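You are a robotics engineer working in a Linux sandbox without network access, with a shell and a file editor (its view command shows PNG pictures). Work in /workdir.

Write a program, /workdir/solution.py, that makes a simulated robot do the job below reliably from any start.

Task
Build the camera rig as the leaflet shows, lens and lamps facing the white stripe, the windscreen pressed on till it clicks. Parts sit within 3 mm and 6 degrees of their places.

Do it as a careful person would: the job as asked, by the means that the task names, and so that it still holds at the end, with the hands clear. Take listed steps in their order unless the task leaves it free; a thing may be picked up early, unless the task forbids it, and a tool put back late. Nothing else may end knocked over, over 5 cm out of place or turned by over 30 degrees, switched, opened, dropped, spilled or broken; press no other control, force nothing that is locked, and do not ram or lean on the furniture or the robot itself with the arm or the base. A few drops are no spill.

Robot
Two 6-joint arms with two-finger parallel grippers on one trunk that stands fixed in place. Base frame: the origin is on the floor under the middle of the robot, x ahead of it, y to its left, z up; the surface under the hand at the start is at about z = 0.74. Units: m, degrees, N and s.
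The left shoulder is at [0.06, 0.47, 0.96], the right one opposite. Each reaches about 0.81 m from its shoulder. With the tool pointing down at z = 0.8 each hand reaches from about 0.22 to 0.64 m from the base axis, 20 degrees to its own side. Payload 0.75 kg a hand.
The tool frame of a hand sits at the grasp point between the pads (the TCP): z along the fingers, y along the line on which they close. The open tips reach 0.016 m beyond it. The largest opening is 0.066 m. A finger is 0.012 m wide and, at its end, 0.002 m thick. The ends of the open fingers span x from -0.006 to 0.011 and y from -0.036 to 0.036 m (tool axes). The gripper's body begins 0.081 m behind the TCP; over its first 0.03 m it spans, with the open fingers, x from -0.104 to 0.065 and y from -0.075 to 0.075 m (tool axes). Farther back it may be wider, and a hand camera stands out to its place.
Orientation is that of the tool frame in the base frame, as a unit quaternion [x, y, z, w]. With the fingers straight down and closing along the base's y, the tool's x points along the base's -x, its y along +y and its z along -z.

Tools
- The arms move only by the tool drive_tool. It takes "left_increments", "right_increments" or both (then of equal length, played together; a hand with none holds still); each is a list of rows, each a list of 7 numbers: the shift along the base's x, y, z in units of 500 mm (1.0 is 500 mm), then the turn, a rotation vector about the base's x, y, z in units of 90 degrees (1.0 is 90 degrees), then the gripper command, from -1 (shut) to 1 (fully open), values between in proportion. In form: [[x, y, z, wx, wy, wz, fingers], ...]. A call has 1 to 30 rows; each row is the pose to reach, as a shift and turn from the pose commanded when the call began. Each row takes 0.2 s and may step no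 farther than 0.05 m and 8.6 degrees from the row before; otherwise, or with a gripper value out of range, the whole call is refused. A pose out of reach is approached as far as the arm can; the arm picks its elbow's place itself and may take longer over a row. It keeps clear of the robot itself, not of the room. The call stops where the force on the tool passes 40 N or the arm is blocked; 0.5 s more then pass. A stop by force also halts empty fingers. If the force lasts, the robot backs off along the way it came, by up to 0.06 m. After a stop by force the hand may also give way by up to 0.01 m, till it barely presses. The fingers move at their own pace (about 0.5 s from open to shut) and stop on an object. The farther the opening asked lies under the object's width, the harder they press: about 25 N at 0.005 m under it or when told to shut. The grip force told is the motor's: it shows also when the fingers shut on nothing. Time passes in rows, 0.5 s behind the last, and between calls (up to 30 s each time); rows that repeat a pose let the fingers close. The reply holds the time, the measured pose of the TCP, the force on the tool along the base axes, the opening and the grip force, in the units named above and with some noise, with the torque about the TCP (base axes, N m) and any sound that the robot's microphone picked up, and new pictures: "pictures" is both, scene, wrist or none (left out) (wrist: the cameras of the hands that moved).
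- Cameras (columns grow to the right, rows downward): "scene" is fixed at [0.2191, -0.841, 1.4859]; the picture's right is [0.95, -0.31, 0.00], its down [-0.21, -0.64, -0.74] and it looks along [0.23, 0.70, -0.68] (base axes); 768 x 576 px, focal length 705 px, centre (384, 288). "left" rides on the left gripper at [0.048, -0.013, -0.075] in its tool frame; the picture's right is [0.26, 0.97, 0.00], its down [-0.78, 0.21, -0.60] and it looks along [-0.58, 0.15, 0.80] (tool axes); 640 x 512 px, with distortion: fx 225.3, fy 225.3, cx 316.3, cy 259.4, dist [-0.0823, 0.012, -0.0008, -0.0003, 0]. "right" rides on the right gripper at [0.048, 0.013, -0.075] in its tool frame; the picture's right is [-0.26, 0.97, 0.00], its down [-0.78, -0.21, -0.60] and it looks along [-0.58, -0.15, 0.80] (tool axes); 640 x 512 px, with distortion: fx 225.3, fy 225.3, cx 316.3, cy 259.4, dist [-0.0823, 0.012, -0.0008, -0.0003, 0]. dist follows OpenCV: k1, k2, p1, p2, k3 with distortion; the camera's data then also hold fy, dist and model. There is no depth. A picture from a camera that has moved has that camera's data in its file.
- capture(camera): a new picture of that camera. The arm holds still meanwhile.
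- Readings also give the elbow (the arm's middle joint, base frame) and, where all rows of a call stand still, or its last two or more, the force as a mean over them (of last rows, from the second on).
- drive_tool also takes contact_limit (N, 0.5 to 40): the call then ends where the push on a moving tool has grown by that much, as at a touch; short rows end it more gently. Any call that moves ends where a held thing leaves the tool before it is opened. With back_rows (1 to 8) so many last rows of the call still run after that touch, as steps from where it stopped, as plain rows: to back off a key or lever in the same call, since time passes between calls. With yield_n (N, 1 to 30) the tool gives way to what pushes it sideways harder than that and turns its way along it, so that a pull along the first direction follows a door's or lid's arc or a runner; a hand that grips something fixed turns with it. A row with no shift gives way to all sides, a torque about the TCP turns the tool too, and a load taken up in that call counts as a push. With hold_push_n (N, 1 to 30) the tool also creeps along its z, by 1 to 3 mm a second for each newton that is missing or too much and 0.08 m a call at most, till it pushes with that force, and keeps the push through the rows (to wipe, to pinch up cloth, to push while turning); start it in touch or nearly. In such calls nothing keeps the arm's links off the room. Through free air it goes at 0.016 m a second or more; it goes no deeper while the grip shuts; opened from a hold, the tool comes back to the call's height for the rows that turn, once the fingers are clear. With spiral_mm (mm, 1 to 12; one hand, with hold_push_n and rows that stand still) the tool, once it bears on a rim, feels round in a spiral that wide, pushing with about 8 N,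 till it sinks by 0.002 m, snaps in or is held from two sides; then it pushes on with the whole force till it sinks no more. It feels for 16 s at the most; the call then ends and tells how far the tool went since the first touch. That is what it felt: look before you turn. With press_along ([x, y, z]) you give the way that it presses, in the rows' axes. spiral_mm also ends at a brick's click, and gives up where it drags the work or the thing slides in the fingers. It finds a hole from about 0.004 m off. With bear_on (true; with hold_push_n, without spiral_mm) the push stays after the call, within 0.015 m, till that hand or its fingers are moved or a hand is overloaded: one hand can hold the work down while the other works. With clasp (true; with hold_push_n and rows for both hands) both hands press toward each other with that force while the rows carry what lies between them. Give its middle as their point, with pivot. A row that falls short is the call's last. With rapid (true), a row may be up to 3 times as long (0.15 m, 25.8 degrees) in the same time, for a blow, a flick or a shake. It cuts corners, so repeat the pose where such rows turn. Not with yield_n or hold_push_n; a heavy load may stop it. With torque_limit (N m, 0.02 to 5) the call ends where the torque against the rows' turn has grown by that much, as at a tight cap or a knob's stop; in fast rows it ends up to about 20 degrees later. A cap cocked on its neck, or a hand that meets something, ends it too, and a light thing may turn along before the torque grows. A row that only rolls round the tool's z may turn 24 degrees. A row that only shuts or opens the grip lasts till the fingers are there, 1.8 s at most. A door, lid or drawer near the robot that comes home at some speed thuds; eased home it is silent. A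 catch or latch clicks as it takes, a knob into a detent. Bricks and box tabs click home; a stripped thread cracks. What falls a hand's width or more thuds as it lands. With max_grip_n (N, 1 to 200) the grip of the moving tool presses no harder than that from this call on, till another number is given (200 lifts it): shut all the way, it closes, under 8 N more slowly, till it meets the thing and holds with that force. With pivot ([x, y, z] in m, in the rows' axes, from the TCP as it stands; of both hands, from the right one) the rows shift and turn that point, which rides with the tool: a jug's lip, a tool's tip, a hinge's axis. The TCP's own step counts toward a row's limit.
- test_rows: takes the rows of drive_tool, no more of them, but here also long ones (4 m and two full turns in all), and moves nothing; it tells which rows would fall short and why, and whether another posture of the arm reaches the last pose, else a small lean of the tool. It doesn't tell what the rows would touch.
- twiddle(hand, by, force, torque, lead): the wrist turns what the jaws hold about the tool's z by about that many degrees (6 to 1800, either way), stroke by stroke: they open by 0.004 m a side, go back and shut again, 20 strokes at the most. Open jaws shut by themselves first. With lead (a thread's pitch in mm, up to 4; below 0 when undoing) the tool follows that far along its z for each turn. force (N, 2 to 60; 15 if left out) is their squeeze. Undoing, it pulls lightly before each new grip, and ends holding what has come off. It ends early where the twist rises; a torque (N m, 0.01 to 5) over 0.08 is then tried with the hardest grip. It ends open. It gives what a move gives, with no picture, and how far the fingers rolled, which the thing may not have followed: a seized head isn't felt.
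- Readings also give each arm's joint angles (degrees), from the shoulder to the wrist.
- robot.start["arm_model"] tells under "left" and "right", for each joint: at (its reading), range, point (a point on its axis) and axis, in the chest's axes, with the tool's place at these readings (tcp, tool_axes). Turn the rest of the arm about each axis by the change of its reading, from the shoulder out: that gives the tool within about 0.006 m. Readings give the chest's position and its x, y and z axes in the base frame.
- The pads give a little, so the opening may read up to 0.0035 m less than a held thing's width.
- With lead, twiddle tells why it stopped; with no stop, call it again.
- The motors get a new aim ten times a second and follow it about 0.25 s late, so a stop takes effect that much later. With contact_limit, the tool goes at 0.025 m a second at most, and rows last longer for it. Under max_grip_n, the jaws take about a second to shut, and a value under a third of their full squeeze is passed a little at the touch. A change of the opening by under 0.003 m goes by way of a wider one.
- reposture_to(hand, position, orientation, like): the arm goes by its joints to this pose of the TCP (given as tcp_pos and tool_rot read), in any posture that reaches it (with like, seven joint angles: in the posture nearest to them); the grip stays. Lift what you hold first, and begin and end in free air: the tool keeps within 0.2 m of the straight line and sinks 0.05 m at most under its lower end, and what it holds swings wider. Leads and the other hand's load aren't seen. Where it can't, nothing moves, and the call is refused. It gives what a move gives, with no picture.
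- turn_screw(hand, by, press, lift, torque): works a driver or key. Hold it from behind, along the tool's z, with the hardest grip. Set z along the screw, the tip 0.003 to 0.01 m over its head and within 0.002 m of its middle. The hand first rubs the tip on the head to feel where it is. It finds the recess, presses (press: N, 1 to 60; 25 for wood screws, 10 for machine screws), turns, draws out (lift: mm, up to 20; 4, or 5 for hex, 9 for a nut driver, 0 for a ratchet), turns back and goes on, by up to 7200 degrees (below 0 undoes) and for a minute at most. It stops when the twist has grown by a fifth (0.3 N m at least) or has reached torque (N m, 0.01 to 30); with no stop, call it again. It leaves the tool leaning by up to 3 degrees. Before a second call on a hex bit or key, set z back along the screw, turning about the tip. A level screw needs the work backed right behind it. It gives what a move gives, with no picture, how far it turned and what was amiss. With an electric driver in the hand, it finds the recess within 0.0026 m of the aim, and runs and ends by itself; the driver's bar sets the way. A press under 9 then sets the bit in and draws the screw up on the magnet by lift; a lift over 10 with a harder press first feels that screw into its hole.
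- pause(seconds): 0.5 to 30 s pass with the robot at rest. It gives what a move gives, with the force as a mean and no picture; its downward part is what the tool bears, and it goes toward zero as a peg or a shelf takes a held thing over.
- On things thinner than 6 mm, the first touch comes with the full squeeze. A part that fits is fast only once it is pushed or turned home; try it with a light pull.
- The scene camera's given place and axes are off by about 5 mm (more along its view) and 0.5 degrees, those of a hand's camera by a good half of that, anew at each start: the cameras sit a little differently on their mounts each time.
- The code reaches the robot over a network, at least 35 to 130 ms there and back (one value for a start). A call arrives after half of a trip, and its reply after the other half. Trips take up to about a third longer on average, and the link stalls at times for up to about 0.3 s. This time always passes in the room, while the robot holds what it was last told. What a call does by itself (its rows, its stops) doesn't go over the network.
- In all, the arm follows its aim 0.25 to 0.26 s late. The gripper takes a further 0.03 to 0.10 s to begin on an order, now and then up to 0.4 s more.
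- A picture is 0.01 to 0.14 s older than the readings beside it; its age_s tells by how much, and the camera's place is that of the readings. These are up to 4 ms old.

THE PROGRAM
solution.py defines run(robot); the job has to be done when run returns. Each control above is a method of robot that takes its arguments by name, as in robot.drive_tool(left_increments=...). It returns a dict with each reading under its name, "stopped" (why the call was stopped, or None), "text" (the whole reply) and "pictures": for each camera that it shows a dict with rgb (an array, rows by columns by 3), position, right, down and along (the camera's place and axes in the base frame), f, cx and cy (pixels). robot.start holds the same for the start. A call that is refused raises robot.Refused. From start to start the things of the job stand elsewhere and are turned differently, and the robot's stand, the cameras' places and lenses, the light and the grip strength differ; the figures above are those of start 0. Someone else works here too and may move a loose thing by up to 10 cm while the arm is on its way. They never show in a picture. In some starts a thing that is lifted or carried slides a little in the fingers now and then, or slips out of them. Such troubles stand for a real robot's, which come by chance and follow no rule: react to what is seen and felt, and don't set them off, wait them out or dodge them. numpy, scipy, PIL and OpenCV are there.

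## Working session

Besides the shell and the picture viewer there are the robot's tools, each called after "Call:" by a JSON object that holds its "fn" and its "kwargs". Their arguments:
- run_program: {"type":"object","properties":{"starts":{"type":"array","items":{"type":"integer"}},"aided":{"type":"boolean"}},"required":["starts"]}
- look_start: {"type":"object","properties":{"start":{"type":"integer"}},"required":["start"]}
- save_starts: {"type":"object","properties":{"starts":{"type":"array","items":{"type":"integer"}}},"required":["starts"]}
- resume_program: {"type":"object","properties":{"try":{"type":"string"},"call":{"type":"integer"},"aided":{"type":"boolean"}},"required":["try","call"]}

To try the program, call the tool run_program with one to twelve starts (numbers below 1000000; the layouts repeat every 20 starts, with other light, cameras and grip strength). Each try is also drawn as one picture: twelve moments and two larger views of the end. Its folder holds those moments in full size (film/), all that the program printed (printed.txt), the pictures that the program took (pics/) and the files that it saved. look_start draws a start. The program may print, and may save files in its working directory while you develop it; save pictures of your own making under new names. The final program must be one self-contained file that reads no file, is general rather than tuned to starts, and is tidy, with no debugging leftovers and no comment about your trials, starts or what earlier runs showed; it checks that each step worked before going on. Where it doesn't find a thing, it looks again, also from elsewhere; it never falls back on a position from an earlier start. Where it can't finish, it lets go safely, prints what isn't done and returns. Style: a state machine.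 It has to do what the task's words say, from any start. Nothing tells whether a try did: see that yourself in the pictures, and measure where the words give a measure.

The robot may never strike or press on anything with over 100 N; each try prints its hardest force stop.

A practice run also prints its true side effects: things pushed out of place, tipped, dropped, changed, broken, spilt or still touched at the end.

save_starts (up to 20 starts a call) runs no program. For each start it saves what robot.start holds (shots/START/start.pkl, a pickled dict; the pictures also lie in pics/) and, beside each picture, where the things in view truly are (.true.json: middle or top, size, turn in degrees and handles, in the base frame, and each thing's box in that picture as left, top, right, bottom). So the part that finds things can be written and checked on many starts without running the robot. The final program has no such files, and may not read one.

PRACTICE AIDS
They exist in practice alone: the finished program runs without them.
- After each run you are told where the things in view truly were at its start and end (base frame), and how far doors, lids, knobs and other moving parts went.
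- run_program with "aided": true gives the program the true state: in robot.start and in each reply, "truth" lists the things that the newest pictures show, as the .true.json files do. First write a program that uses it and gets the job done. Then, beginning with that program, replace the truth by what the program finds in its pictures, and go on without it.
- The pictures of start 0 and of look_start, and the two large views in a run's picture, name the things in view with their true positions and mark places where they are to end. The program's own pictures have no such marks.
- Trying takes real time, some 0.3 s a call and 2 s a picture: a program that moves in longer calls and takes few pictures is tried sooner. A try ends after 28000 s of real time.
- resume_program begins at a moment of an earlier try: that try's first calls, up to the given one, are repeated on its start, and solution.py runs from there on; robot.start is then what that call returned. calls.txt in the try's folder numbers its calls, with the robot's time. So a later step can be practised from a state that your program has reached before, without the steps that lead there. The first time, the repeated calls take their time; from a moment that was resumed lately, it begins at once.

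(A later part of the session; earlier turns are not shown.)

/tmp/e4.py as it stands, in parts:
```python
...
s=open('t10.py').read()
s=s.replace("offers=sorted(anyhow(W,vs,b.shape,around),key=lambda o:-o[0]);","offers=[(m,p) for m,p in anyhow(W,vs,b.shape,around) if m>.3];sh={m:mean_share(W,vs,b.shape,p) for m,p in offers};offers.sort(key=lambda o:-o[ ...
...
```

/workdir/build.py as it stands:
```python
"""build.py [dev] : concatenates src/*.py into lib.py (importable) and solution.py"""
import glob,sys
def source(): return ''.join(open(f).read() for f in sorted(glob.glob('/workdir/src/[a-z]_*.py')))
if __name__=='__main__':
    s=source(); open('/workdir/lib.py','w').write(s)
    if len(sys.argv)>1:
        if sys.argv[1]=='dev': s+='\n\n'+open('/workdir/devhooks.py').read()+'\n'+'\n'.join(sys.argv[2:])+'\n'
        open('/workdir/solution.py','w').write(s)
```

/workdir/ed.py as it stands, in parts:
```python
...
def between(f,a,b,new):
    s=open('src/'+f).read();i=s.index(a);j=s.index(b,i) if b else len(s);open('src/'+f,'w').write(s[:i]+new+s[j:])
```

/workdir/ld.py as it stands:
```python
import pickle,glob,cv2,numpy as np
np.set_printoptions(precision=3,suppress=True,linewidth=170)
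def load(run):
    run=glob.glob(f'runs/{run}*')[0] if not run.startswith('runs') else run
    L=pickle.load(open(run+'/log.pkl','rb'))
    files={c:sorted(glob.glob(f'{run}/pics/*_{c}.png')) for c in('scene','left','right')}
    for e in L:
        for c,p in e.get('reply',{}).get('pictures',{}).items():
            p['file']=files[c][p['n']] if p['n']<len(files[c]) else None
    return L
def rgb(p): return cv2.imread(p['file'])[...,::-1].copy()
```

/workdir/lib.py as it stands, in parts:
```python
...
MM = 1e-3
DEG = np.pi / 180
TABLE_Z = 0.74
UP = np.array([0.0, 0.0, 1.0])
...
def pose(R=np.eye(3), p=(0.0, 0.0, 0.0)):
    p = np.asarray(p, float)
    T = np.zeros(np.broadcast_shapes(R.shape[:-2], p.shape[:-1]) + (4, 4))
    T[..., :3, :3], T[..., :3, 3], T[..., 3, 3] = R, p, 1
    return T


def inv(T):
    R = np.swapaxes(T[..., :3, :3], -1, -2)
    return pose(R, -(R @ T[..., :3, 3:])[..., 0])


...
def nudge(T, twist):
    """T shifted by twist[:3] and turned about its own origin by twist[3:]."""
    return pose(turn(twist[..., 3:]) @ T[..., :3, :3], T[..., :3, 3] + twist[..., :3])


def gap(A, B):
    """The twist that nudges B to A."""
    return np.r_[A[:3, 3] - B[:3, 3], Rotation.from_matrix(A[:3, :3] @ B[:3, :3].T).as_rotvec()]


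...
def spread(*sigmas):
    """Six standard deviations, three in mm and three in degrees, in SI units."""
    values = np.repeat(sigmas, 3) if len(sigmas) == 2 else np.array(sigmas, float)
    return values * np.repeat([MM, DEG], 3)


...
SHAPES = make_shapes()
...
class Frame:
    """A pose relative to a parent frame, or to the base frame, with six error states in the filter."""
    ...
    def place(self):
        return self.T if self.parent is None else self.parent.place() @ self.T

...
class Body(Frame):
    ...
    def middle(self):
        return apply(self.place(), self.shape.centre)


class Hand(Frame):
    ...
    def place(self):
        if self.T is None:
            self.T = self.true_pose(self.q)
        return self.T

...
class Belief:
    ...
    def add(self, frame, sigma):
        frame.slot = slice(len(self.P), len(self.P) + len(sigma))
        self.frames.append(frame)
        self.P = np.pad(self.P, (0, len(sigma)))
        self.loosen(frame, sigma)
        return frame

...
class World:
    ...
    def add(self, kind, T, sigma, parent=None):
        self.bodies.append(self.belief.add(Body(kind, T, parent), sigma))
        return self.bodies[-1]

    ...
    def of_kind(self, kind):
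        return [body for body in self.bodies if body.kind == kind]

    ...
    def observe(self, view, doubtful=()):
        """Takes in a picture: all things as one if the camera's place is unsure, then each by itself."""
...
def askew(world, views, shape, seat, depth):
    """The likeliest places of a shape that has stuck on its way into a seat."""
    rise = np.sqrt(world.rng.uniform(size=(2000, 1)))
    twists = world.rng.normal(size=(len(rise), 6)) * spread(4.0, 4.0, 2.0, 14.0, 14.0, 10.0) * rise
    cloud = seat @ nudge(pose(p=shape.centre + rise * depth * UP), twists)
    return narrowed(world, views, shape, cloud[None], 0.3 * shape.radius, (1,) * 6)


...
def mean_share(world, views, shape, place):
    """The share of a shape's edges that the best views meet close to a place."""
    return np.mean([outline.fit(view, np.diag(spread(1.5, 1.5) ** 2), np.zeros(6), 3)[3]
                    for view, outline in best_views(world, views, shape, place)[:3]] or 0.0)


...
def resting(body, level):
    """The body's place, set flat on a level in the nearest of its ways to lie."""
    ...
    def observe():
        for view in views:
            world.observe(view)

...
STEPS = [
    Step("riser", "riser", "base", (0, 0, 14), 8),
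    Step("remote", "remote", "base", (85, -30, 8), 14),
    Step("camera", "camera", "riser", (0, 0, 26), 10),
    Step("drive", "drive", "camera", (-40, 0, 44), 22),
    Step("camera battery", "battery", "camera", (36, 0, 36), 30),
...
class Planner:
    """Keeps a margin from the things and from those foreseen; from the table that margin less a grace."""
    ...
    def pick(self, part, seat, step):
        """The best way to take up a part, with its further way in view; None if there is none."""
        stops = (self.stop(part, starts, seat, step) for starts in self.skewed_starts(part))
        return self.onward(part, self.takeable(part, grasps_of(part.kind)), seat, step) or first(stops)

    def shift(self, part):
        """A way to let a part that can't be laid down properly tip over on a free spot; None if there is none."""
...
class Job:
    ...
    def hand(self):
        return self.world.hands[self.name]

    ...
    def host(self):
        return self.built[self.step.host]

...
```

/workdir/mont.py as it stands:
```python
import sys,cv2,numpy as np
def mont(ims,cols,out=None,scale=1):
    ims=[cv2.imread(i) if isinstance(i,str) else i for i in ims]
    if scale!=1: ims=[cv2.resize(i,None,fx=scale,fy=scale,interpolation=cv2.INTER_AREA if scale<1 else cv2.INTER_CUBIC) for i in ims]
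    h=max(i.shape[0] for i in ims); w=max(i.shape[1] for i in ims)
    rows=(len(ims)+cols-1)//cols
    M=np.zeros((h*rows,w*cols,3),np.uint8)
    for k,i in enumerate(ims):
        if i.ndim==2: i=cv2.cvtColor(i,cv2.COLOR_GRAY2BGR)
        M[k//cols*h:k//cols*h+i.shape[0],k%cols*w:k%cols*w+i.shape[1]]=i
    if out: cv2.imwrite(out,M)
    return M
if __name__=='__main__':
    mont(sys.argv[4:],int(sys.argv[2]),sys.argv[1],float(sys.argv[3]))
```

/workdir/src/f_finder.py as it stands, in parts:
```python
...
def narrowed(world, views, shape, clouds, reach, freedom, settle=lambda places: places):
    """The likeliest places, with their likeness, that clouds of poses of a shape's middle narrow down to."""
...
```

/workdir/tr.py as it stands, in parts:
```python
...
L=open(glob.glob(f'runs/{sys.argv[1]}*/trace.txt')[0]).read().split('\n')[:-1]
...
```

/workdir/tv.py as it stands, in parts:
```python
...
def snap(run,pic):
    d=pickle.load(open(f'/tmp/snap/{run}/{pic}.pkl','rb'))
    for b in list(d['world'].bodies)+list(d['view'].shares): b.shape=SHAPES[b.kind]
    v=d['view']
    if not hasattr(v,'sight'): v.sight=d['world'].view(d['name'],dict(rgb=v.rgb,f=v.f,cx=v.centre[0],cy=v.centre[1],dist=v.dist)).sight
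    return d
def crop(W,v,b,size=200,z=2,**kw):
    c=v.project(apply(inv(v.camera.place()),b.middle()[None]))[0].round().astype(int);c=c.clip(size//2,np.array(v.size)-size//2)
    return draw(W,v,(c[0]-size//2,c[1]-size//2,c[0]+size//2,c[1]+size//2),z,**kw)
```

```bash
cd /workdir && cat p1.py p4.py t10.py tv.py; ps aux | grep rp.py | head; for d in /tmp/snap/*; do echo $d $(ls $d | wc -l); done; df -h /tmp | tail -1
```

```text
from tv import *
import sys
def layout(k):
    r=pickle.load(open(f'shots/{k}/start.pkl','rb'));W=World(r)
    R=[dict(truth=json.load(open(f'shots/{k}/pics/000_{c}.true.json'))['things']) for c in('scene',)+HANDS]
    if glob.glob(f'runs/009_start{k+20}'): R+=[e['reply'] for e in pickle.load(open(f'runs/009_start{k+20}/log.pkl','rb'))]
    for kind,T in truths(R): W.add(kind,T,spread(1,1))
    if k==18: W.add('battery',pose(rot_z(-1*DEG+np.pi/2),[.493,-.211,.74])@SHAPES['battery'].rests()[2],spread(1,1))
    return W
if __name__=='__main__':
  for k in map(int,sys.argv[1:]):
    W=layout(k);P=Planner(W);placed={'base':W.of_kind('base')[0]};out=[];t=time.process_time()
    for st in STEPS:
        if st.host not in placed: continue
        parts=[b for b in W.of_kind(st.kind) if b not in placed.values()]
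        if not parts: out.append('-');continue
        seat=placed[st.host].place()@pose(p=np.array(st.foot)*MM);txt=st.kind[:3]+':'
        for n in range(3):
            ways=[(P.pick(p,seat,st),p) for p in parts];ways=[w for w in ways if w[0]]
            if not ways: txt+='NONE';parts[0].T=seat;placed[st.name]=parts[0];break
            w,p=min(ways,key=lambda w:w[0].cost);lean=np.arccos(-(w.target@w.tool)[2,2])/DEG
            txt+='%s%.0f/%.1f'%(w.hand[0].upper(),lean,w.cost)
            p.T=w.target;parts=[p]
            if w.seats: p.T=seat;placed[st.name]=p;break
            txt+='>'
        out.append(txt)
    print(k,'%.0fs'%(time.process_time()-t),*out,flush=True)
"""p4.py kind rest n layouts: planner on one rest many times"""
from p1 import *
kind,ri,N=sys.argv[1],int(sys.argv[2]),int(sys.argv[3])
for k in map(int,sys.argv[4:]):
    W=layout(k);P=Planner(W);L=Planner(W,margin=-.5*MM);placed={'base':W.of_kind('base')[0]};rng=np.random.default_rng(k)
    for st in STEPS:
        if st.host not in placed: continue
        parts=[b for b in W.of_kind(st.kind) if b not in placed.values()]
        if not parts: continue
        p=parts[0];seat=placed[st.host].place()@st.seat;out=[];t=time.process_time()
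        for i in range(N if st.kind==kind else 0):
            spots,c=P.free_spots(p);spots=spots[c<1];p.T=pose(rot_z(rng.uniform(0,6.3)),spots[rng.integers(len(spots))])@p.shape.rests()[ri];txt=''
            for n in range(4):
                w=P.pick(p,seat,st) or L.pick(p,seat,st)
                if not w: txt+='NONE(%d)'%sum(len(g.costs) for g in L.takeable(p,grasps_of(kind)).values());break
                txt+='%s%.0f-%.0f/%.0f'%(w.hand[0].upper(),*(np.arccos(-(T@w.tool)[2,2])/DEG for T in(p.T,w.target)),w.cost)
                if w.seats: break
                p.T=w.target;txt+='>'
            out.append(txt)
        if out:
            g=grasps_of(kind);sl={n:sorted(set((np.arccos(-g.tools[np.isfinite(L.at_seat(n,p,seat,g,st).min(1))&(g.widths>.02),2,2])/DEG).round().astype(int).tolist())) for n in HANDS}
            print(k,st.name,'%.0fs'%(time.process_time()-t),*out,{n[0]:(v[0],v[-1]) for n,v in sl.items() if v},flush=True)
        p.T=seat;placed[st.name]=p
from t9 import *
for s in sys.argv[1:]:
    W,V,R,miss,first,t0,t1=survey(s);out=[];rng=np.random.default_rng(1);done=set()
    for b in [b for b in W.bodies if b.kind in GRIPS]:
        if b.kind in done and b.place()[2,2]>.9: continue
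        done.add(b.kind)
        if b.kind in('filter','drive','battery','riser'): continue
        O=[(len(o.points),i) for i,v in enumerate(V) if v.name in HANDS for o in [W.outline(v,b.shape,b.place(),[b])] if o]
        vs=[V[i] for n,i in sorted(O)[::-1][:3]];T=b.place();mid=b.middle();W.remove(b);n=len(W.bodies);t=time.process_time()
        around=np.r_[mid[:2]+rng.uniform(-.08,.08,2),TABLE_Z]
        offers=[(m,p) for m,p in anyhow(W,vs,b.shape,around) if m>.3];sh={m:mean_share(W,vs,b.shape,p) for m,p in offers};offers.sort(key=lambda o:-o[0]*sh[o[0]]**2);t=time.process_time()-t
        d=[norm(apply(p,b.shape.centre)-mid)*1e3 for m,p in offers]
        ang=[np.arccos(abs(p[:3,2]@T[:3,2]).clip(0,1))/DEG for m,p in offers]
        true=likeness(vs,b.shape,T[None],1)[0]
        out.append('%s true%.2f,%.2f '%(b.kind[:5],true,mean_share(W,vs,b.shape,T))+' '.join('%.2f,%.2f/%.0fmm/%.0f'%(m,sh[m],e,a) for (m,p),e,a in zip(offers[:2],d,ang))+' %.0fs'%t)
        W.add(b.kind,T,spread(1.,1.))
    print(s,*out,sep='\n  ',flush=True)
# test helpers on logged runs
import os,time,json,pickle,glob
os.system('python /workdir/build.py')
from lib import *
import lib
from ld import load,rgb
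from mont import mont
NAMES={'rig base':'base','camera riser':'riser','video camera':'camera','blue battery':'battery','memory drive':'drive','microphone holder':'holder','pencil microphone':'microphone','shutter remote':'remote','lamp pole':'pole','panel lamp':'lamp','amber filter':'filter','green windscreen':'windscreen'}
def replies(run):
    L=load(run);out=[]
    for e in L:
        r=e.get('reply')
        if r is None: continue
        for c,p in r['pictures'].items(): p['rgb']=rgb(p) if p['file'] else None
        out.append(r)
    return out
def tpose(t):
    k=NAMES[t['name']];R=rot_z(t['yaw']*DEG);p=np.array([*t['centre'][:2],t['foot_top_z'][0]])
    if k=='camera': p+=R@[0,.015,0]
    return k,pose(R,p)
def truths(R):
    T={}
    for r in R:
        for t in r.get('truth',[]):
            if t['name'] in NAMES and not any(n==t['name'] and norm(np.subtract(c,t['centre']))<.01 for n,c in T): T[(t['name'],tuple(t['centre']))]=t
    B=[tpose(t) for t in T.values() if t['tilt']<5]
    for k,P in list(B):
        if k=='pole':
            n='left rack' if P[1,3]>0.02 else 'right rack';B.append((n,P@pose(p=-np.array(RACK_STOCK[n][0][1])*MM)))
    return B
def draw(W,v,box=None,z=2,mask=True,bodies=None):
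    im=(255*(v.rgb[...,::-1]/220.).clip(0,1)**.6).astype(np.uint8)
    if mask: im[v.sight<30]=im[v.sight<30]*[1,.9,.8]+[0,0,25]
    im=cv2.resize(im,None,fx=z,fy=z,interpolation=cv2.INTER_CUBIC)
    for b in bodies or W.bodies:
        o=W.outline(v,b.shape,b.place(),[b])
        if o is None: continue
        for u in (v.project(o.points)+.5)*z-.5: cv2.circle(im,(int(round(u[0])),int(round(u[1]))),1 if z>2 else 0,(0,0,255) if z>2 else (0,255,0),-1)
    return im if box is None else im[box[1]*z:box[3]*z,box[0]*z:box[2]*z]
U=np.repeat([1e3,1/DEG],3)
def snap(run,pic):
    d=pickle.load(open(f'/tmp/snap/{run}/{pic}.pkl','rb'))
    for b in list(d['world'].bodies)+list(d['view'].shares): b.shape=SHAPES[b.kind]
    v=d['view']
    if not hasattr(v,'sight'): v.sight=d['world'].view(d['name'],dict(rgb=v.rgb,f=v.f,cx=v.centre[0],cy=v.centre[1],dist=v.dist)).sight
    return d
def crop(W,v,b,size=200,z=2,**kw):
    c=v.project(apply(inv(v.camera.place()),b.middle()[None]))[0].round().astype(int);c=c.clip(size//2,np.array(v.size)-size//2)
    return draw(W,v,(c[0]-size//2,c[1]-size//2,c[0]+size//2,c[1]+size//2),z,**kw)
agent     6199  0.0  0.0   4148  2584 ?        R    21:05   0:00 grep rp.py
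/tmp/snap/016_start45 201
/tmp/snap/016_start48 269
/tmp/snap/016_start50 63
/tmp/snap/016_start53 158
/tmp/snap/016_start59 188
/dev/vda        252G  7.4G   74G  10% /
```

```bash
cd /workdir && export OMP_NUM_THREADS=1 OPENBLAS_NUM_THREADS=1 && time python p1.py 3 7 2>&1 | cut -c1-200 | tail -50
```

```text
3 32s ris:R10/1.1 rem:R10/0.2 cam:R0/1.5 dri:R20/1.6 bat:R0/1.0 hol:R10/0.6 mic:L30/0.7 win:R10/0.1 pol:L10/0.2 pol:R10/0.1 lam:L10/0.9 lam:R10/0.1 bat:L10/1.3 bat:L0/5.0>R10/1.0 fil:L10/1.0 fil:R10/1
7 26s ris:L10/1.4 rem:R10/0.4 cam:L10/1.5 dri:L10/1.0 bat:L20/1.7 hol:R40/2.4 mic:L10/0.2 win:R40/1.7 pol:L10/0.1 pol:R10/0.2 lam:L30/9.0>L10/0.1 lam:NONE bat:L10/1.0 bat:R10/1.2 fil:L10/1.0 fil:R10/1
real	1m2.618s
user	0m58.421s
sys	0m1.286s
```

```bash
cd /workdir && cat sv.py sv3.py tr.py after.sh; python tr.py 016_start59 2>/dev/null | cut -c1-170 | grep -n -i "filter\|GIVEN" | head -30; grep -n "l5[0-9] \|l6[0-5] " runs/016_start59/trace.txt | cut -c1-170
```

```text
"""sv.py RUN size zoom pics... -> v/a.png ; a pic with a trailing - has no overlay; size 0 = whole"""
from tv import *
import sys
ims=[];size,z=int(sys.argv[2]),int(sys.argv[3])
for n in sys.argv[4:]:
    d=snap(sys.argv[1],n.rstrip('-'));W,v=d['world'],d['view'];kw=dict(mask=False,bodies=[Body('drive',pose(p=(9,9,9)))]) if n[-1]=='-' else {}
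    ims.append(crop(W,v,d['part'],size,z,**kw) if size else draw(W,v,z=z,**kw))
    cv2.putText(ims[-1],n,(4,14),0,.5,(0,255,255),1)
mont(ims,min(len(ims),max(1,1290//ims[0].shape[1])),'v/a.png')
"""sv3.py RUN kind[index] size zoom pics : crops round a thing; prints its best local fit"""
from tv import *
import sys
ims=[];size,z=int(sys.argv[3]),int(sys.argv[4]);k=sys.argv[2];i=0
if k[-1].isdigit(): k,i=k[:-1],int(k[-1])
for n in sys.argv[5:]:
    d=snap(sys.argv[1],n.rstrip('-'));W,v=d['world'],d['view'];b=W.of_kind(k)[i];kw=dict(mask=False,bodies=[Body('drive',pose(p=(9,9,9)))]) if n[-1]=='-' else {}
    ims.append(crop(W,v,b,size,z,**kw));cv2.putText(ims[-1],n,(4,14),0,.5,(0,255,255),1)
    s,p=W.trial(v,b.shape,b.place(),spread(4,3),[b]);print(n,'%.2f'%s,(gap(inv(b.place())@p,np.eye(4))*U).round(1),'T',(b.T[:3,3]*1e3).round(1))
mont(ims,min(len(ims),max(1,1290//ims[0].shape[1])),'v/a.png')
"""tr.py RUN [from to] : compact trace; with call numbers the full lines"""
import sys,glob,re
L=open(glob.glob(f'runs/{sys.argv[1]}*/trace.txt')[0]).read().split('\n')[:-1]
if len(sys.argv)>2:
    for l in L:
        if int(sys.argv[2])<=int(l.split()[0])<=int(sys.argv[3]): print(re.sub(r' +',' ',l).replace('-0.0','0').replace(' 0.0',' 0'))
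else:
    out=''
    for l in L:
        w=l.split()
        if w[2]=='==': out+='\n'+' '.join(w[:2]+w[3:])+' :'
        elif w[2]=='SETBACK': out+=' !!['+w[0]+' '+' '.join(w[4:])[:60]+']'
        elif w[2]=='see':
            m=re.findall(r'([a-z]{3})(\d+)',l.split('|')[1]);k=out.split('\n')[-1].split();kind=k[k.index('cost')-2][:3] if 'cost' in k else ''
            out+=' '+w[3]+'='+('/'.join(v for n,v in m if n==kind) or '-')
        elif w[2] in('creep','push'): out+=' '+w[2][0]+('(click)' if 'click' in l else '')
        elif w[3]=='->' and w[4] in('SEARCH','PRESS_HOME','FINISH'): out+=' '+w[4][:5]+w[0]
        if 'sound' in l: out+=' {'+l.split('sound')[1][:30]+'}'
    print(out)
#!/bin/bash
# after.sh : copies solution.py into the newest run's folders and prints their compact traces
cd /workdir; n=$(ls runs | sort | tail -1 | cut -c1-3)
for d in runs/${n}_*; do [ -f $d/prog.py ] || cp solution.py $d/prog.py; echo "## $d"; [ "$1" = q ] || python tr.py $(basename $d); done
25:368 810 left filter filter left cost 1.2 seats lean 12>10 w 30 : l41=76 l42=73 l43=85 !![376 DROP] SEARC377 l44=- l45=-
26:380 843 left filter filter right cost 19.1 stop lean 49>40 w 30 : r117=76 r118=68 r119=78 r120=73 r121=79
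27:392 879 left filter filter right cost 19.0 stop lean 50>40 w 30 : r122=83 r123=72 r124=77 r125=76 r126=74
28:404 905 left filter filter right cost 18.4 stop lean 48>40 w 30 : r127=79 r128=70 r129=79 r130=81 r131=87
29:416 936 left filter filter left cost 6.2 seats lean 30>60 w 30 : l46=82 l47=71 l48=77 l49=78 l50=76 l51=75 PRESS432 l52=76 !![438 no way to take the part] SEARC438 l53=- 
762:427 966     see l50 miss 0.8 -0.8 58.3 -0.5 0.4 -0.6 | lam77 fil76
764:428 968     see l51 miss 1.7 -0.2 52.0 -0.2 -0.4 -0.1 | lam78 fil75
777:438 979     see l52 seat -0.3 0.1 0.1 -0.8 -0.0 0.8 | lam75 fil76
783:439 986     see l53  | 
785:441 992     see l54  | 
787:442 997     see l55  | 
793:443 1003     see l56  | 
795:445 1009     see l57  | 
801:446 1019     see l58  | 
803:448 1024     see l59  | 
809:449 1033     see l60  | 
811:450 1037     see l61  | 
817:451 1045     see l62  | 
819:452 1050     see l63  | 
825:453 1056     see l64  | 
827:454 1060     see l65  | 
```

```bash
cd /workdir && export OMP_NUM_THREADS=1 OPENBLAS_NUM_THREADS=1 && python tr.py 016_start59 436 460 | cut -c1-150; python tr.py 016_start59 | tail -8 | cut -c1-400; ls runs/016_start59 runs/016_start59/film | head -40
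```

```text
436 976 played 1 miss -0.6 1.7 0.9 0.4 0 0.5 | F 1.8 -2.0 -0.8 w 28.5
437 977 played 2 seat 0 0 0.4 0 0 0 | F 0.9 -1.7 0.3 w 38.1
438 979 played 5 seat 0 0 0.4 0 0 0 | F 2.3 -3.1 -2.1 w 38.1
438 979 see l52 seat -0.3 0.1 0.1 -0.8 0 0.8 | lam75 fil76
438 979 check -> CHOOSE
438 979 SETBACK choose no way to take the part
438 979 recover -> CHOOSE
438 979 choose -> SEARCH
439 986 played 14 | F -0.4 -0.8 1.9 w 65.8
439 986 see l53 | 
441 992 played 21 | F -4.0 0.5 -0.2 w 65.8
441 992 see l54 | 
442 997 played 9 | F 4.5 -0.5 -0.5 w 65.8
442 997 see l55 | 
442 997 search -> CHOOSE
442 997 SETBACK choose no way to take the part
442 997 recover -> CHOOSE
442 997 choose -> SEARCH
443 1003 played 5 | F -4.1 0.4 0.2 w 65.8
443 1003 see l56 | 
445 1009 played 20 | F -4.3 1.7 -0.1 w 65.8
445 1009 see l57 | 
445 1009 search -> CHOOSE
445 1009 SETBACK choose no way to take the part
445 1009 recover -> CHOOSE
445 1009 choose -> SEARCH
446 1019 played 5 | F 6.8 -2.1 -0.6 w 65.8
446 1019 see l58 | 
448 1024 played 21 | F 6.3 0.7 -2.1 w 65.8
448 1024 see l59 | 
448 1024 search -> CHOOSE
448 1024 SETBACK choose no way to take the part
448 1024 recover -> CHOOSE
448 1024 choose -> SEARCH
449 1033 played 5 | F 0.5 -0.7 -2.4 w 65.8
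449 1033 see l60 | 
450 1037 played 15 | F -4.2 2.6 -0.5 w 65.8
450 1037 see l61 | 
450 1037 search -> CHOOSE
450 1037 SETBACK choose no way to take the part
450 1037 recover -> CHOOSE
450 1037 choose -> SEARCH
451 1045 played 5 | F 7.7 -3.7 -1.2 w 65.8
451 1045 see l62 | 
452 1050 played 16 | F 6.3 0.2 -0.6 w 65.8
452 1050 see l63 | 
452 1050 search -> CHOOSE
452 1050 SETBACK choose no way to take the part
452 1050 recover -> CHOOSE
452 1050 choose -> SEARCH
453 1056 played 5 | F 1.1 -0.2 -3.4 w 65.8
453 1056 see l64 | 
454 1060 played 15 | F -5.1 1.7 0.5 w 65.8
454 1060 see l65 | 
454 1060 search -> CHOOSE
454 1060 SETBACK choose no way to take the part
454 1060 recover -> CHOOSE
454 1060 choose -> SEARCH
455 1069 played 5 | F 2.4 -0.4 -1.4 w 65.8
455 1069 see l66 | 
456 1074 played 16 | F 5.6 0.7 -2.3 w 65.8
456 1074 see l67 | 
456 1074 search -> CHOOSE
456 1074 SETBACK choose no way to take the part
456 1074 recover -> CHOOSE
456 1074 choose -> FINISH
456 1074 SETBACK x GIVEN UP right filter
456 1074 choose -> INSPECT
457 1081 played 10 | F 2.1 1.2 1.7 w 65.8
458 1081 inspect -> CHOOSE
458 1081 choose -> FINISH
458 1081 finish -> DONE
323 704 left battery battery left cost 1.5 seats lean 20>20 w 15 : l29=88 l30=85 l31=87 !![330 DROP] SEARC331 l32=- l33=-
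333 737 left battery battery left cost 1.5 seats lean 10>10 w 33 : l34=92 l35=85 l36=86 l37=87 l38=87 l39=87 PRESS344 l40=89
349 769 right battery battery right cost 4.9 seats lean 42>50 w 33 : r110=88 r111=85 r112=74 r113=77 r114=83 r115=74 PRESS363 r116=83
368 810 left filter filter left cost 1.2 seats lean 12>10 w 30 : l41=76 l42=73 l43=85 !![376 DROP] SEARC377 l44=- l45=-
380 843 left filter filter right cost 19.1 stop lean 49>40 w 30 : r117=76 r118=68 r119=78 r120=73 r121=79
392 879 left filter filter right cost 19.0 stop lean 50>40 w 30 : r122=83 r123=72 r124=77 r125=76 r126=74
404 905 left filter filter right cost 18.4 stop lean 48>40 w 30 : r127=79 r128=70 r129=79 r130=81 r131=87
416 936 left filter filter left cost 6.2 seats lean 30>60 w 30 : l46=82 l47=71 l48=77 l49=78 l50=76 l51=75 PRESS432 l52=76 !![438 no way to take the part] SEARC438 l53=- l54=- l55=- !![442 no way to take the part] SEARC442 l56=- l57=- !![445 no way to take the part] SEARC445 l58=- l59=- !![448 no way to take the part] SEARC448 l60=- l61=- !![450 no way to take the part] SEARC450 l62=- l63=- !![452
runs/016_start59:
calls.txt
film
film.png
log.pkl
pics
printed.txt
prog.py
solution.py
trace.txt

runs/016_start59/film:
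00_0s.png
01_63s.png
02_99s.png
03_130s.png
04_192s.png
05_273s.png
06_383s.png
07_534s.png
08_744s.png
09_870s.png
10_1019s.png
11_1081s.png
```

```bash
cd /workdir && export OMP_NUM_THREADS=1 OPENBLAS_NUM_THREADS=1 && ls /tmp/snap/016_start59 | sort -V | tr '\n' ' ' | cut -c1-900; python sv3.py 016_start59 filter 200 3 l40- l41- 2>&1 | tail -3; python - <<'E'
from tv import *
d=snap('016_start59','l41');W=d['world']
for b in W.of_kind('filter'): print(b.place().round(3), b.parent and b.parent.kind)
E
```

```text
l6.pkl l7.pkl l8.pkl l9.pkl l10.pkl l11.pkl l12.pkl l13.pkl l14.pkl l15.pkl l16.pkl l17.pkl l18.pkl l19.pkl l20.pkl l21.pkl l22.pkl l23.pkl l24.pkl l25.pkl l26.pkl l27.pkl l28.pkl l29.pkl l30.pkl l31.pkl l32.pkl l33.pkl l34.pkl l35.pkl l36.pkl l37.pkl l38.pkl l39.pkl l40.pkl l41.pkl l42.pkl l43.pkl l44.pkl l45.pkl l46.pkl l47.pkl l48.pkl l49.pkl l50.pkl l51.pkl l52.pkl l53.pkl l54.pkl l55.pkl l56.pkl l57.pkl l58.pkl l59.pkl l60.pkl l61.pkl l62.pkl l63.pkl l64.pkl l65.pkl l66.pkl l67.pkl log.pkl r6.pkl r7.pkl r8.pkl r9.pkl r10.pkl r11.pkl r12.pkl r13.pkl r14.pkl r15.pkl r16.pkl r17.pkl r18.pkl r19.pkl r20.pkl r21.pkl r22.pkl r23.pkl r24.pkl r25.pkl r26.pkl r27.pkl r28.pkl r29.pkl r30.pkl r31.pkl r32.pkl r33.pkl r34.pkl r35.pkl r36.pkl r37.pkl r38.pkl r39.pkl r40.pkl r41.pkl r42.pkl r43.pkl r44.pkl r45.pkl r46.pkl r47.pkl r48.pkl r49.pkl r50.pkl r51.pkl r52.pkl r53.pkl r54.pkl r55.pkl r56.
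l40- 0.78 [-1.  -0.5 -1.6 -0.2 -0.  -0.2] T [-39.8  40.3   6.1]
l41- 0.77 [-0.3  0.6  0.6  0.8  0.4  0. ] T [-39.5  40.4   6.1]
[[-0.315  0.948 -0.036  0.438]
 [-0.949 -0.315  0.013  0.325]
 [ 0.001  0.038  0.999  0.746]
 [ 0.     0.     0.     1.   ]] left rack
[[ 0.008  1.     0.012  0.44 ]
 [-1.     0.008 -0.003 -0.324]
 [-0.003 -0.012  1.     0.746]
 [ 0.     0.     0.     1.   ]] right rack
```

```bash
cd /workdir && export OMP_NUM_THREADS=1 OPENBLAS_NUM_THREADS=1 && python - <<'E'
from tv import *
for n in ['l46','l52','l55','l57','l59','l61']:
    d=snap('016_start59',n);W=d['world']
    print(n,[(b.middle().round(3).tolist(),b.place()[2,:3].round(2).tolist(), b.parent and getattr(b.parent,'kind','hand')) for b in W.of_kind('filter')])
E
python sv.py 016_start59 0 1 l53 l54 l55 l57
```

```text
l46 [([0.311, 0.154, 0.743], [0.0, -1.0, 0.01], None), ([0.527, 0.355, 0.773], [1.0, -0.0, 0.0], None)]
l52 [([0.515, 0.129, 0.877], [-0.01, -0.01, 1.0], 'lamp'), ([0.527, 0.355, 0.773], [1.0, -0.0, 0.0], None)]
l55 [([0.515, 0.128, 0.877], [-0.0, -0.0, 1.0], 'lamp')]
l57 [([0.515, 0.128, 0.877], [-0.0, -0.0, 1.0], 'lamp')]
l59 [([0.515, 0.128, 0.877], [-0.0, -0.0, 1.0], 'lamp')]
l61 [([0.515, 0.128, 0.877], [-0.0, -0.0, 1.0], 'lamp')]
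```

View /workdir/v/a.png

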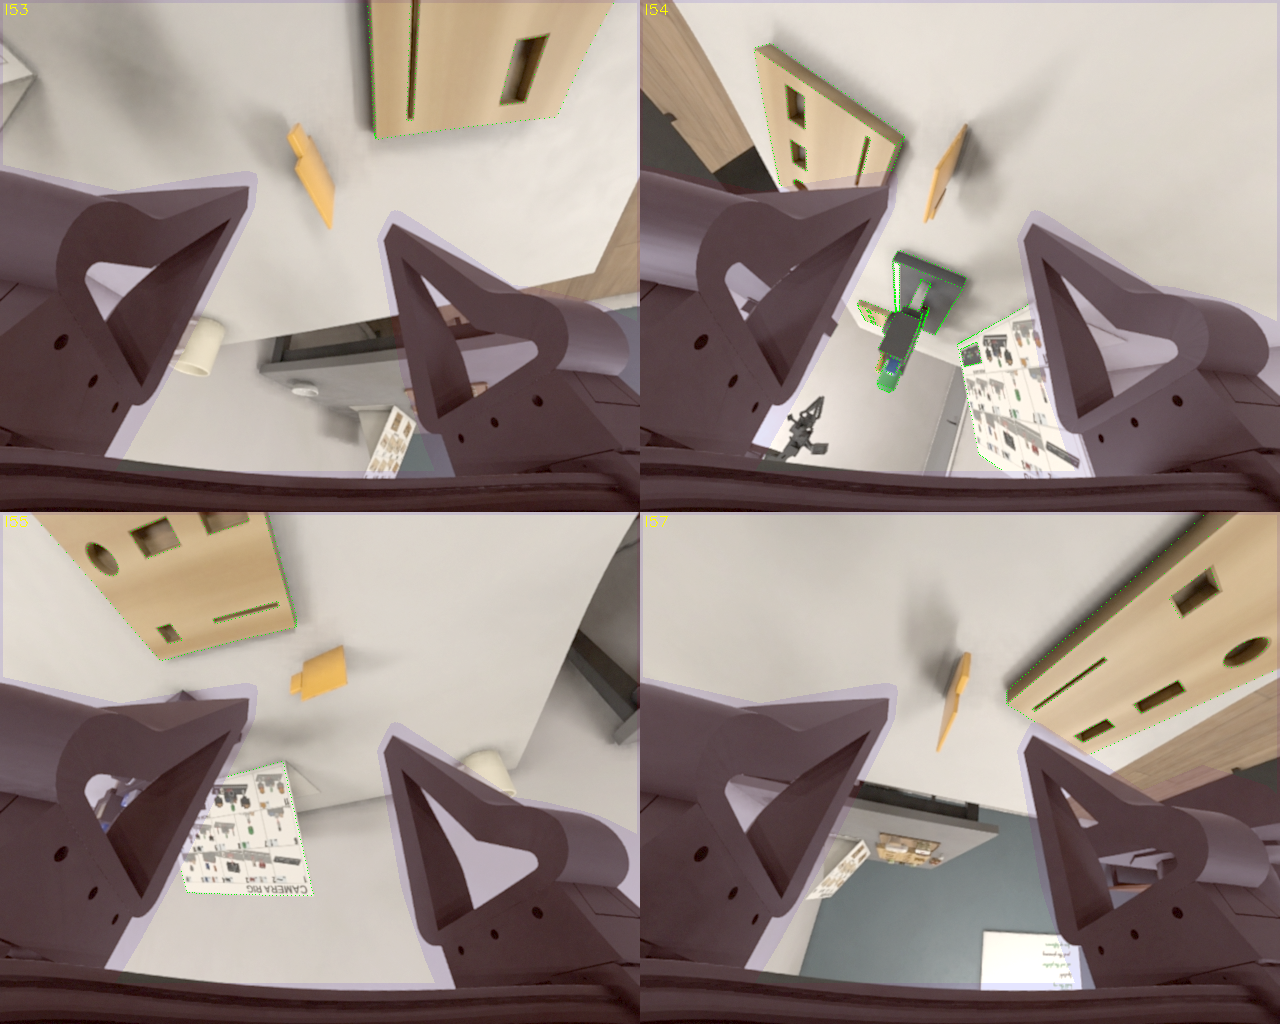

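```bash
cd /workdir && export OMP_NUM_THREADS=1 OPENBLAS_NUM_THREADS=1 && cat > p5.py <<'E'
"""p5.py RUN pic stepname : chain of plans from a snapshot"""
from tv import *
import sys
def chain(W,built,st,p,N=5):
    P=Planner(W);L=Planner(W,margin=-.5*MM,grace=3*MM);seat=built[st.host].place()@st.seat;txt='';t=time.process_time()
    for n in range(N):
        for tag,f in (('',lambda:P.pick(p,seat,st)),('len:',lambda:L.pick(p,seat,st)),('shift:',lambda:P.shift(p)),('lshift:',lambda:L.shift(p))):
            w=f()
            if w: break
        if not w: txt+='NONE';break
        txt+=tag+'%s%.0f-%.0f/%.0f w%.0f'%(w.hand[0].upper(),*(np.arccos(-(T@w.tool)[2,2])/DEG for T in(p.place(),w.target)),w.cost,w.width*1e3)
        if w.seats: break
        p.parent=None;p.T=w.target
        if 'shift' in tag: p.T=resting(p,TABLE_Z)
        txt+=' >%s%s '%(p.middle()[:2].round(2),p.T[2,:3].round(0))
    return txt+' %.0fs'%(time.process_time()-t)
if __name__=='__main__':
    d=snap(sys.argv[1],sys.argv[2]);W=d['world'];st=[s for s in STEPS if s.name==sys.argv[3]][0]
    for p in W.of_kind(st.kind):
        if p not in d['built'].values() and not(p.parent and getattr(p.parent,'kind','')==st.host.split()[-1]):
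            print(p.middle().round(3),p.place()[2,:3].round(2),chain(W,d['built'],st,p))
E
python p5.py 016_start59 l52 "right filter"; python tr.py 016_start48 | tail -5 | cut -c1-300
```

```text
[0.527 0.355 0.773] [ 1. -0.  0.] len:L30-60/23 w54 >[ 0.34 -0.02][0. 1. 0.] R20-70/8 w30 10s
545 1403 left filter filter right cost 17.0 stop lean 58>30 w 30 : r59=73 r60=79 r61=84 r62=84 r63=78
557 1435 left filter filter right cost 16.8 stop lean 57>30 w 30 : r64=78 r65=81 r66=85 r67=86 r68=78
568 1457 left filter filter right cost 17.4 stop lean 47>40 w 30 : r69=87 r70=83 r71=86 r72=86 r73=87
582 1498 left filter filter left cost 6.2 seats lean 30>60 w 30 : l180=82 l181=70 l182=75 l183=78 l184=79 l185=79 PRESS594 l186=74 !![600 no way to take the part] SEARC600 l187=- l188=-
602 1544 right filter filter left cost 3.0 seats lean 30>30 w 30 : l189=20 SEARC603 l190=- !![604 no way to take the part] SEARC604 l191=- l192=- !![606 no way to take the part] SEARC606 l193=- l194=- !![608 no way to take the part] SEARC608 l195=- l196=- !![610 no way to take the part] SEARC610 l19
```

```bash
cd /workdir && export OMP_NUM_THREADS=1 OPENBLAS_NUM_THREADS=1 && python p5.py 016_start48 l186 "right filter"; python p5.py 016_start48 l189 "right filter"; python sv.py 016_start48 0 1 l187 l188 l189 l190
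```

```text
[0.22  0.38  0.742] [0.   1.   0.01] len:L1-0/18 w54 >[0.32 0.22][0. 1. 0.] L20-70/7 w30 4s
[0.234 0.358 0.775] [0. 0. 1.] L30-30/3 w30 1s
```

View /workdir/v/a.png

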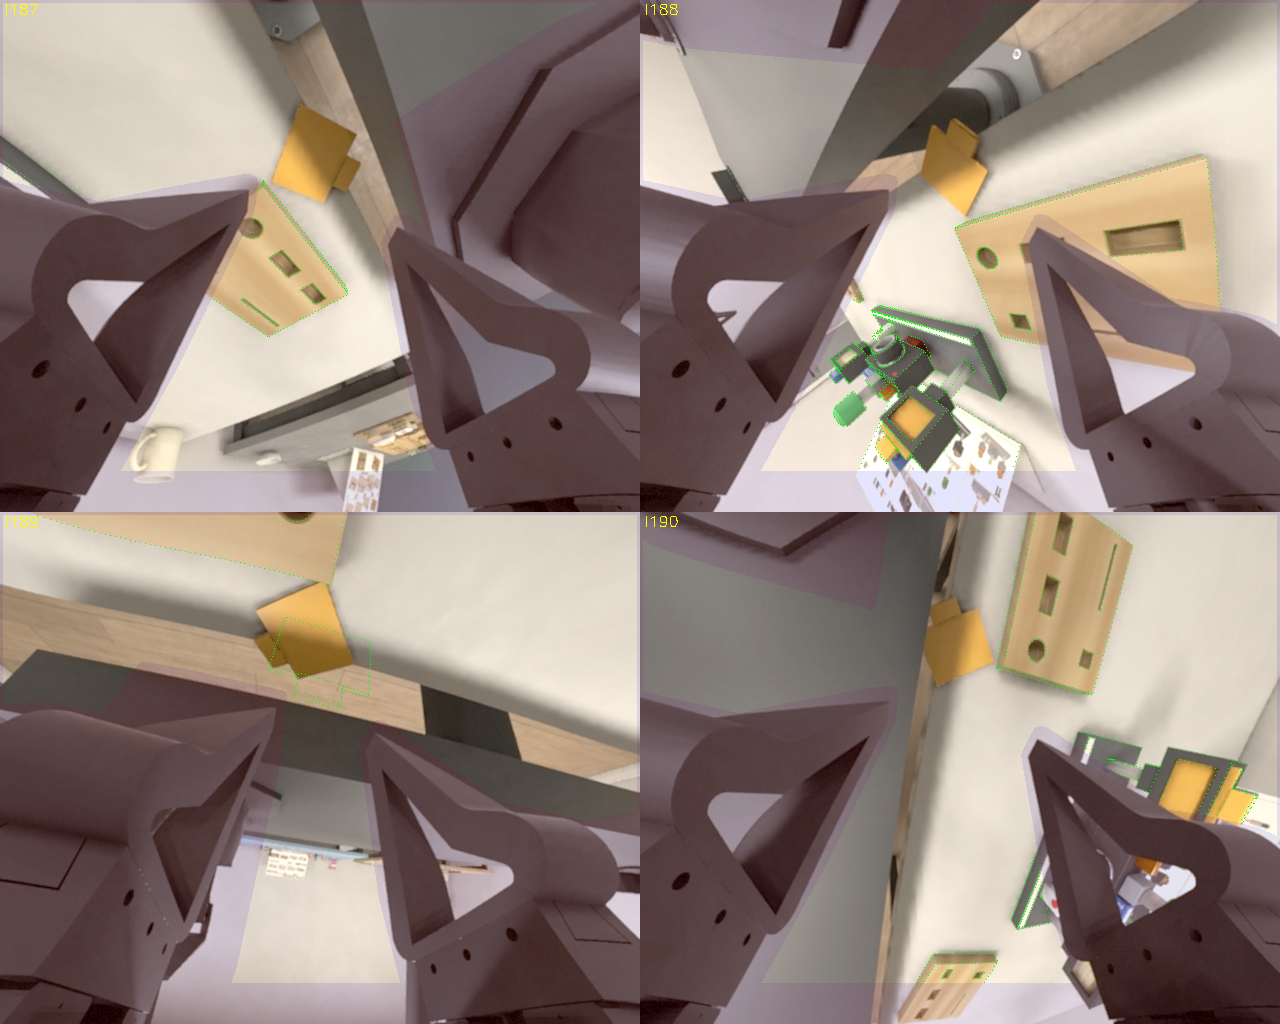

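```bash
cd /workdir && export OMP_NUM_THREADS=1 OPENBLAS_NUM_THREADS=1 && python tr.py 016_start45 | tail -12 | cut -c1-420; python sv.py 016_start45 0 1 r85 r86 r87 r88
```

```text
356 787 left battery battery left cost 5.2 stop lean 10>10 w 33 : l93=87 l94=87 l95=93 l96=95 l97=91
368 824 left battery battery right cost 1.0 seats lean 10>10 w 33 : r65=95 r66=93 r67=90 r68=89 r69=90 r70=90 PRESS382 r71=94
387 863 right battery battery right cost 10.5 stop lean 10>10 w 33 : r72=93 r73=94 r74=91 !![394 DROP] SEARC395 r75=- l98=-
398 899 right battery battery right cost 9.9 stop lean 1>0 w 33 : r76=89 !![401 the part lies the other way round]
401 913 right battery battery right cost 10.3 stop lean 3>0 w 33 : r77=93 !![403 the part lies the other way round]
404 926 right battery battery right cost 9.6 stop lean 2>0 w 33 : r78=90 !![406 the part lies the other way round]
406 935 right battery battery right cost 10.1 stop lean 3>0 w 33 : r79=93 !![408 the part lies the other way round]
409 947 right battery battery right cost 9.7 stop lean 2>0 w 33 : r80=87 !![411 the part lies the other way round]
411 956 right battery battery right cost 10.3 stop lean 4>0 w 33 : r81=92 !![413 the part lies the other way round]
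414 969 right battery battery left cost 6.3 seats lean 18>70 w 33 : l99=94 l100=93 l101=92 l102=90 l103=90 l104=90 PRESS425 l105=92
430 1004 left filter filter right cost 1.3 seats lean 9>10 w 30 : r82=75 r83=77 r84=87 !![438 DROP] SEARC439 r85=- r86=- r87=- r88=-
444 1055 left filter filter left cost 5.4 seats lean 58>60 w 30 : l106=91 l107=68 l108=- !![450 can't see how the part sits in the hand] l109=- !![454 can't see how the part sits in the hand] l110=- !![457 can't see how the part sits in the hand] l111=- !![460 can't see how the part sits in the hand] l112=- !![463 can't see how the part sits in the hand] l113=- !![466 can't see how the part sits in the hand] l114=- !
```

View /workdir/v/a.png

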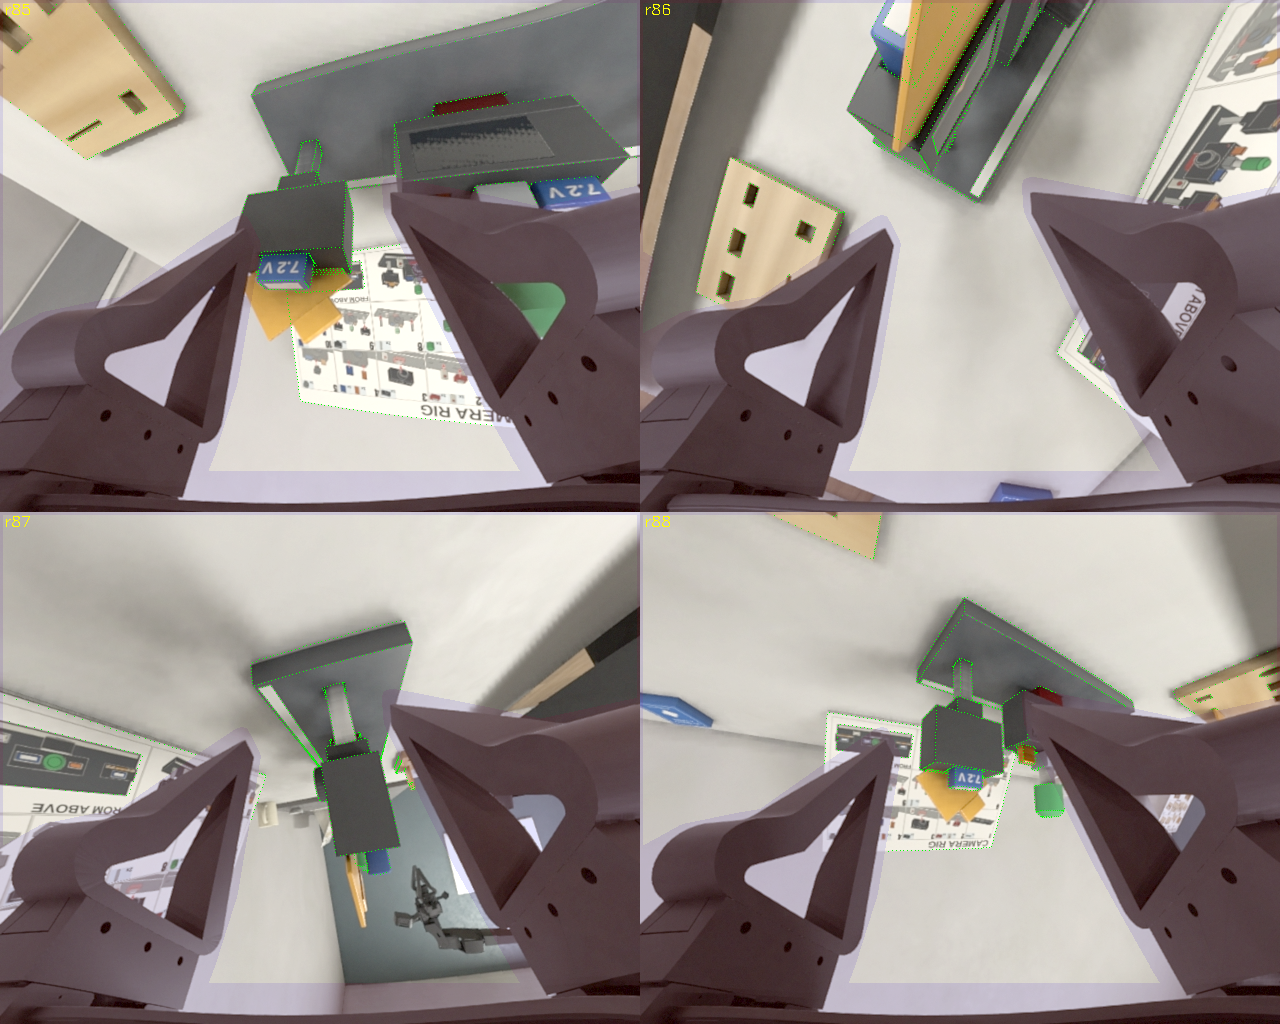

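```bash
cd /workdir && export OMP_NUM_THREADS=1 OPENBLAS_NUM_THREADS=1 && cat > t12.py <<'E'
from tv import *
import sys
def gather(run,pics):
    D=[snap(run,p) for p in pics];W=D[-1]['world'];V=[]
    for d in D:
        v=d['view'];T=v.camera.place();v.camera=W.belief.add(Frame(T),spread(.5,.1));v.shares={};v.maps={};W.observe(v);V.append(v)
    return W,V,D[-1]['built']
if __name__=='__main__':
  for pics in (['r85','r86'],['r85','r86','r87'],['r86','r87','r88']):
    W,V,built=gather('016_start45',pics);st=STEPS[-2];seat=built[st.host].place()@st.seat;sh=SHAPES['filter']
    for rep in range(2):
        t=time.process_time();o=askew(W,V,sh,seat,st.depth*MM)
        print(pics,'%.1fs'%(time.process_time()-t),[('%.2f %.2f'%(m,mean_share(W,V,sh,p)),(gap(inv(seat)@p,np.eye(4))*U).round(0).tolist()) for m,p in sorted(o,key=lambda x:-x[0])[:2]])
    m,p=max(o,key=lambda x:x[0]);b=W.add('filter',p,spread(1,1));ims=[crop(W,v,b,200,2,bodies=[b]) for v in V]
  mont(ims,3,'v/a.png')
E
python t12.py
```

```text
['r85', 'r86'] 0.5s [('0.24 0.37', [2.0, 13.0, 9.0, -3.0, 26.0, -177.0])]
['r85', 'r86'] 0.2s [('0.32 0.66', [-19.0, 4.0, 35.0, -56.0, 4.0, -165.0])]
['r85', 'r86', 'r87'] 0.6s [('0.19 0.43', [-1.0, -5.0, 26.0, -4.0, 12.0, -3.0])]
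['r85', 'r86', 'r87'] 0.2s [('0.17 0.42', [2.0, 4.0, 33.0, -16.0, 5.0, -174.0])]
['r86', 'r87', 'r88'] 0.6s [('0.29 0.79', [-19.0, -1.0, 35.0, 1.0, 39.0, -2.0])]
['r86', 'r87', 'r88'] 0.2s [('0.16 0.38', [-12.0, 7.0, 23.0, 8.0, 13.0, -0.0])]
```

View /workdir/v/a.png

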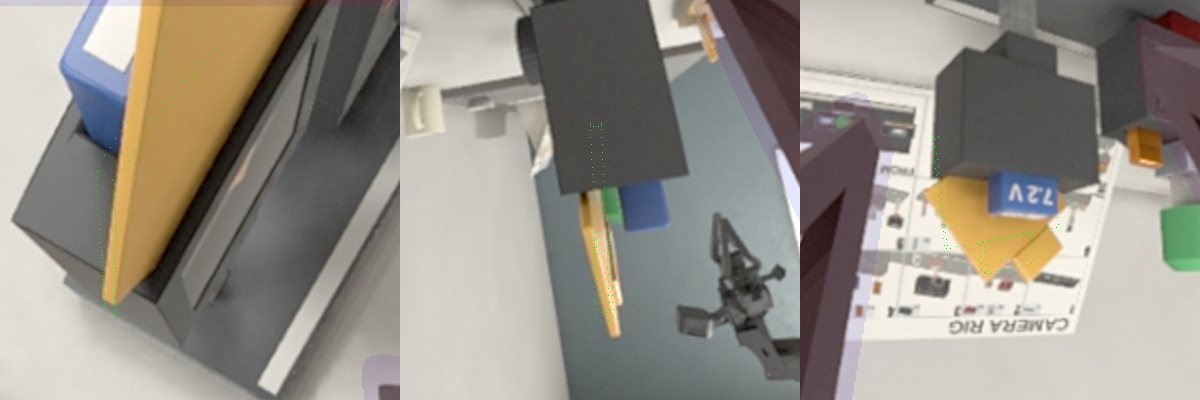

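```bash
cd /workdir && export OMP_NUM_THREADS=1 OPENBLAS_NUM_THREADS=1 && cat ed.py && cat > e7.py <<'E'
from ed import *
between('src/f_finder.py','def askew(','def mark_explained','''def askew(world, views, shape, seat, depth):
    """The likeliest places of a shape that has stuck on its way into a seat; a third of it may be hidden there."""
    rise = np.sqrt(world.rng.uniform(size=(8, 1200, 1)))
    twists = world.rng.normal(size=(8, 1200, 6)) * spread(5.0, 5.0, 2.0, 22.0, 22.0, 8.0) * rise
    clouds = seat @ nudge(pose(p=shape.centre + rise * depth * UP), twists)
    return [(1.5 * merit, place) for merit, place in narrowed(world, views, shape, clouds, 0.2 * shape.radius, (1,) * 6)]


''')
E
python e7.py && python t12.py
```

```text
def sub(f,*pairs):
    s=open('src/'+f).read()
    for a,b in zip(pairs[::2],pairs[1::2]):
        assert a in s,(f,a)
        s=s.replace(a,b)
    open('src/'+f,'w').write(s)
def between(f,a,b,new):
    s=open('src/'+f).read();i=s.index(a);j=s.index(b,i) if b else len(s);open('src/'+f,'w').write(s[:i]+new+s[j:])Traceback (most recent call last):
  File "/workdir/e7.py", line 2, in <module>
    between('src/f_finder.py','def askew(','def mark_explained','''def askew(world, views, shape, seat, depth):
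    ~~~~~~~^^^^^^^^^^^^^^^^^^^^^^^^^^^^^^^^^^^^^^^^^^^^^^^^^^^^^^^^^^^^^^^^^^^^^^^^^^^^^^^^^^^^^^^^^^^^^^^^^^^^
        """The likeliest places of a shape that has stuck on its way into a seat; a third of it may be hidden there."""
        ^^^^^^^^^^^^^^^^^^^^^^^^^^^^^^^^^^^^^^^^^^^^^^^^^^^^^^^^^^^^^^^^^^^^^^^^^^^^^^^^^^^^^^^^^^^^^^^^^^^^^^^^^^^^^^^
    ...<5 lines>...
    
    
    ''')
    ^^^^
  File "/workdir/ed.py", line 8, in between
    s=open('src/'+f).read();i=s.index(a);j=s.index(b,i) if b else len(s);open('src/'+f,'w').write(s[:i]+new+s[j:])
      ~~~~^^^^^^^^^^
FileNotFoundError: [Errno 2] No such file or directory: 'src/src/f_finder.py'
```

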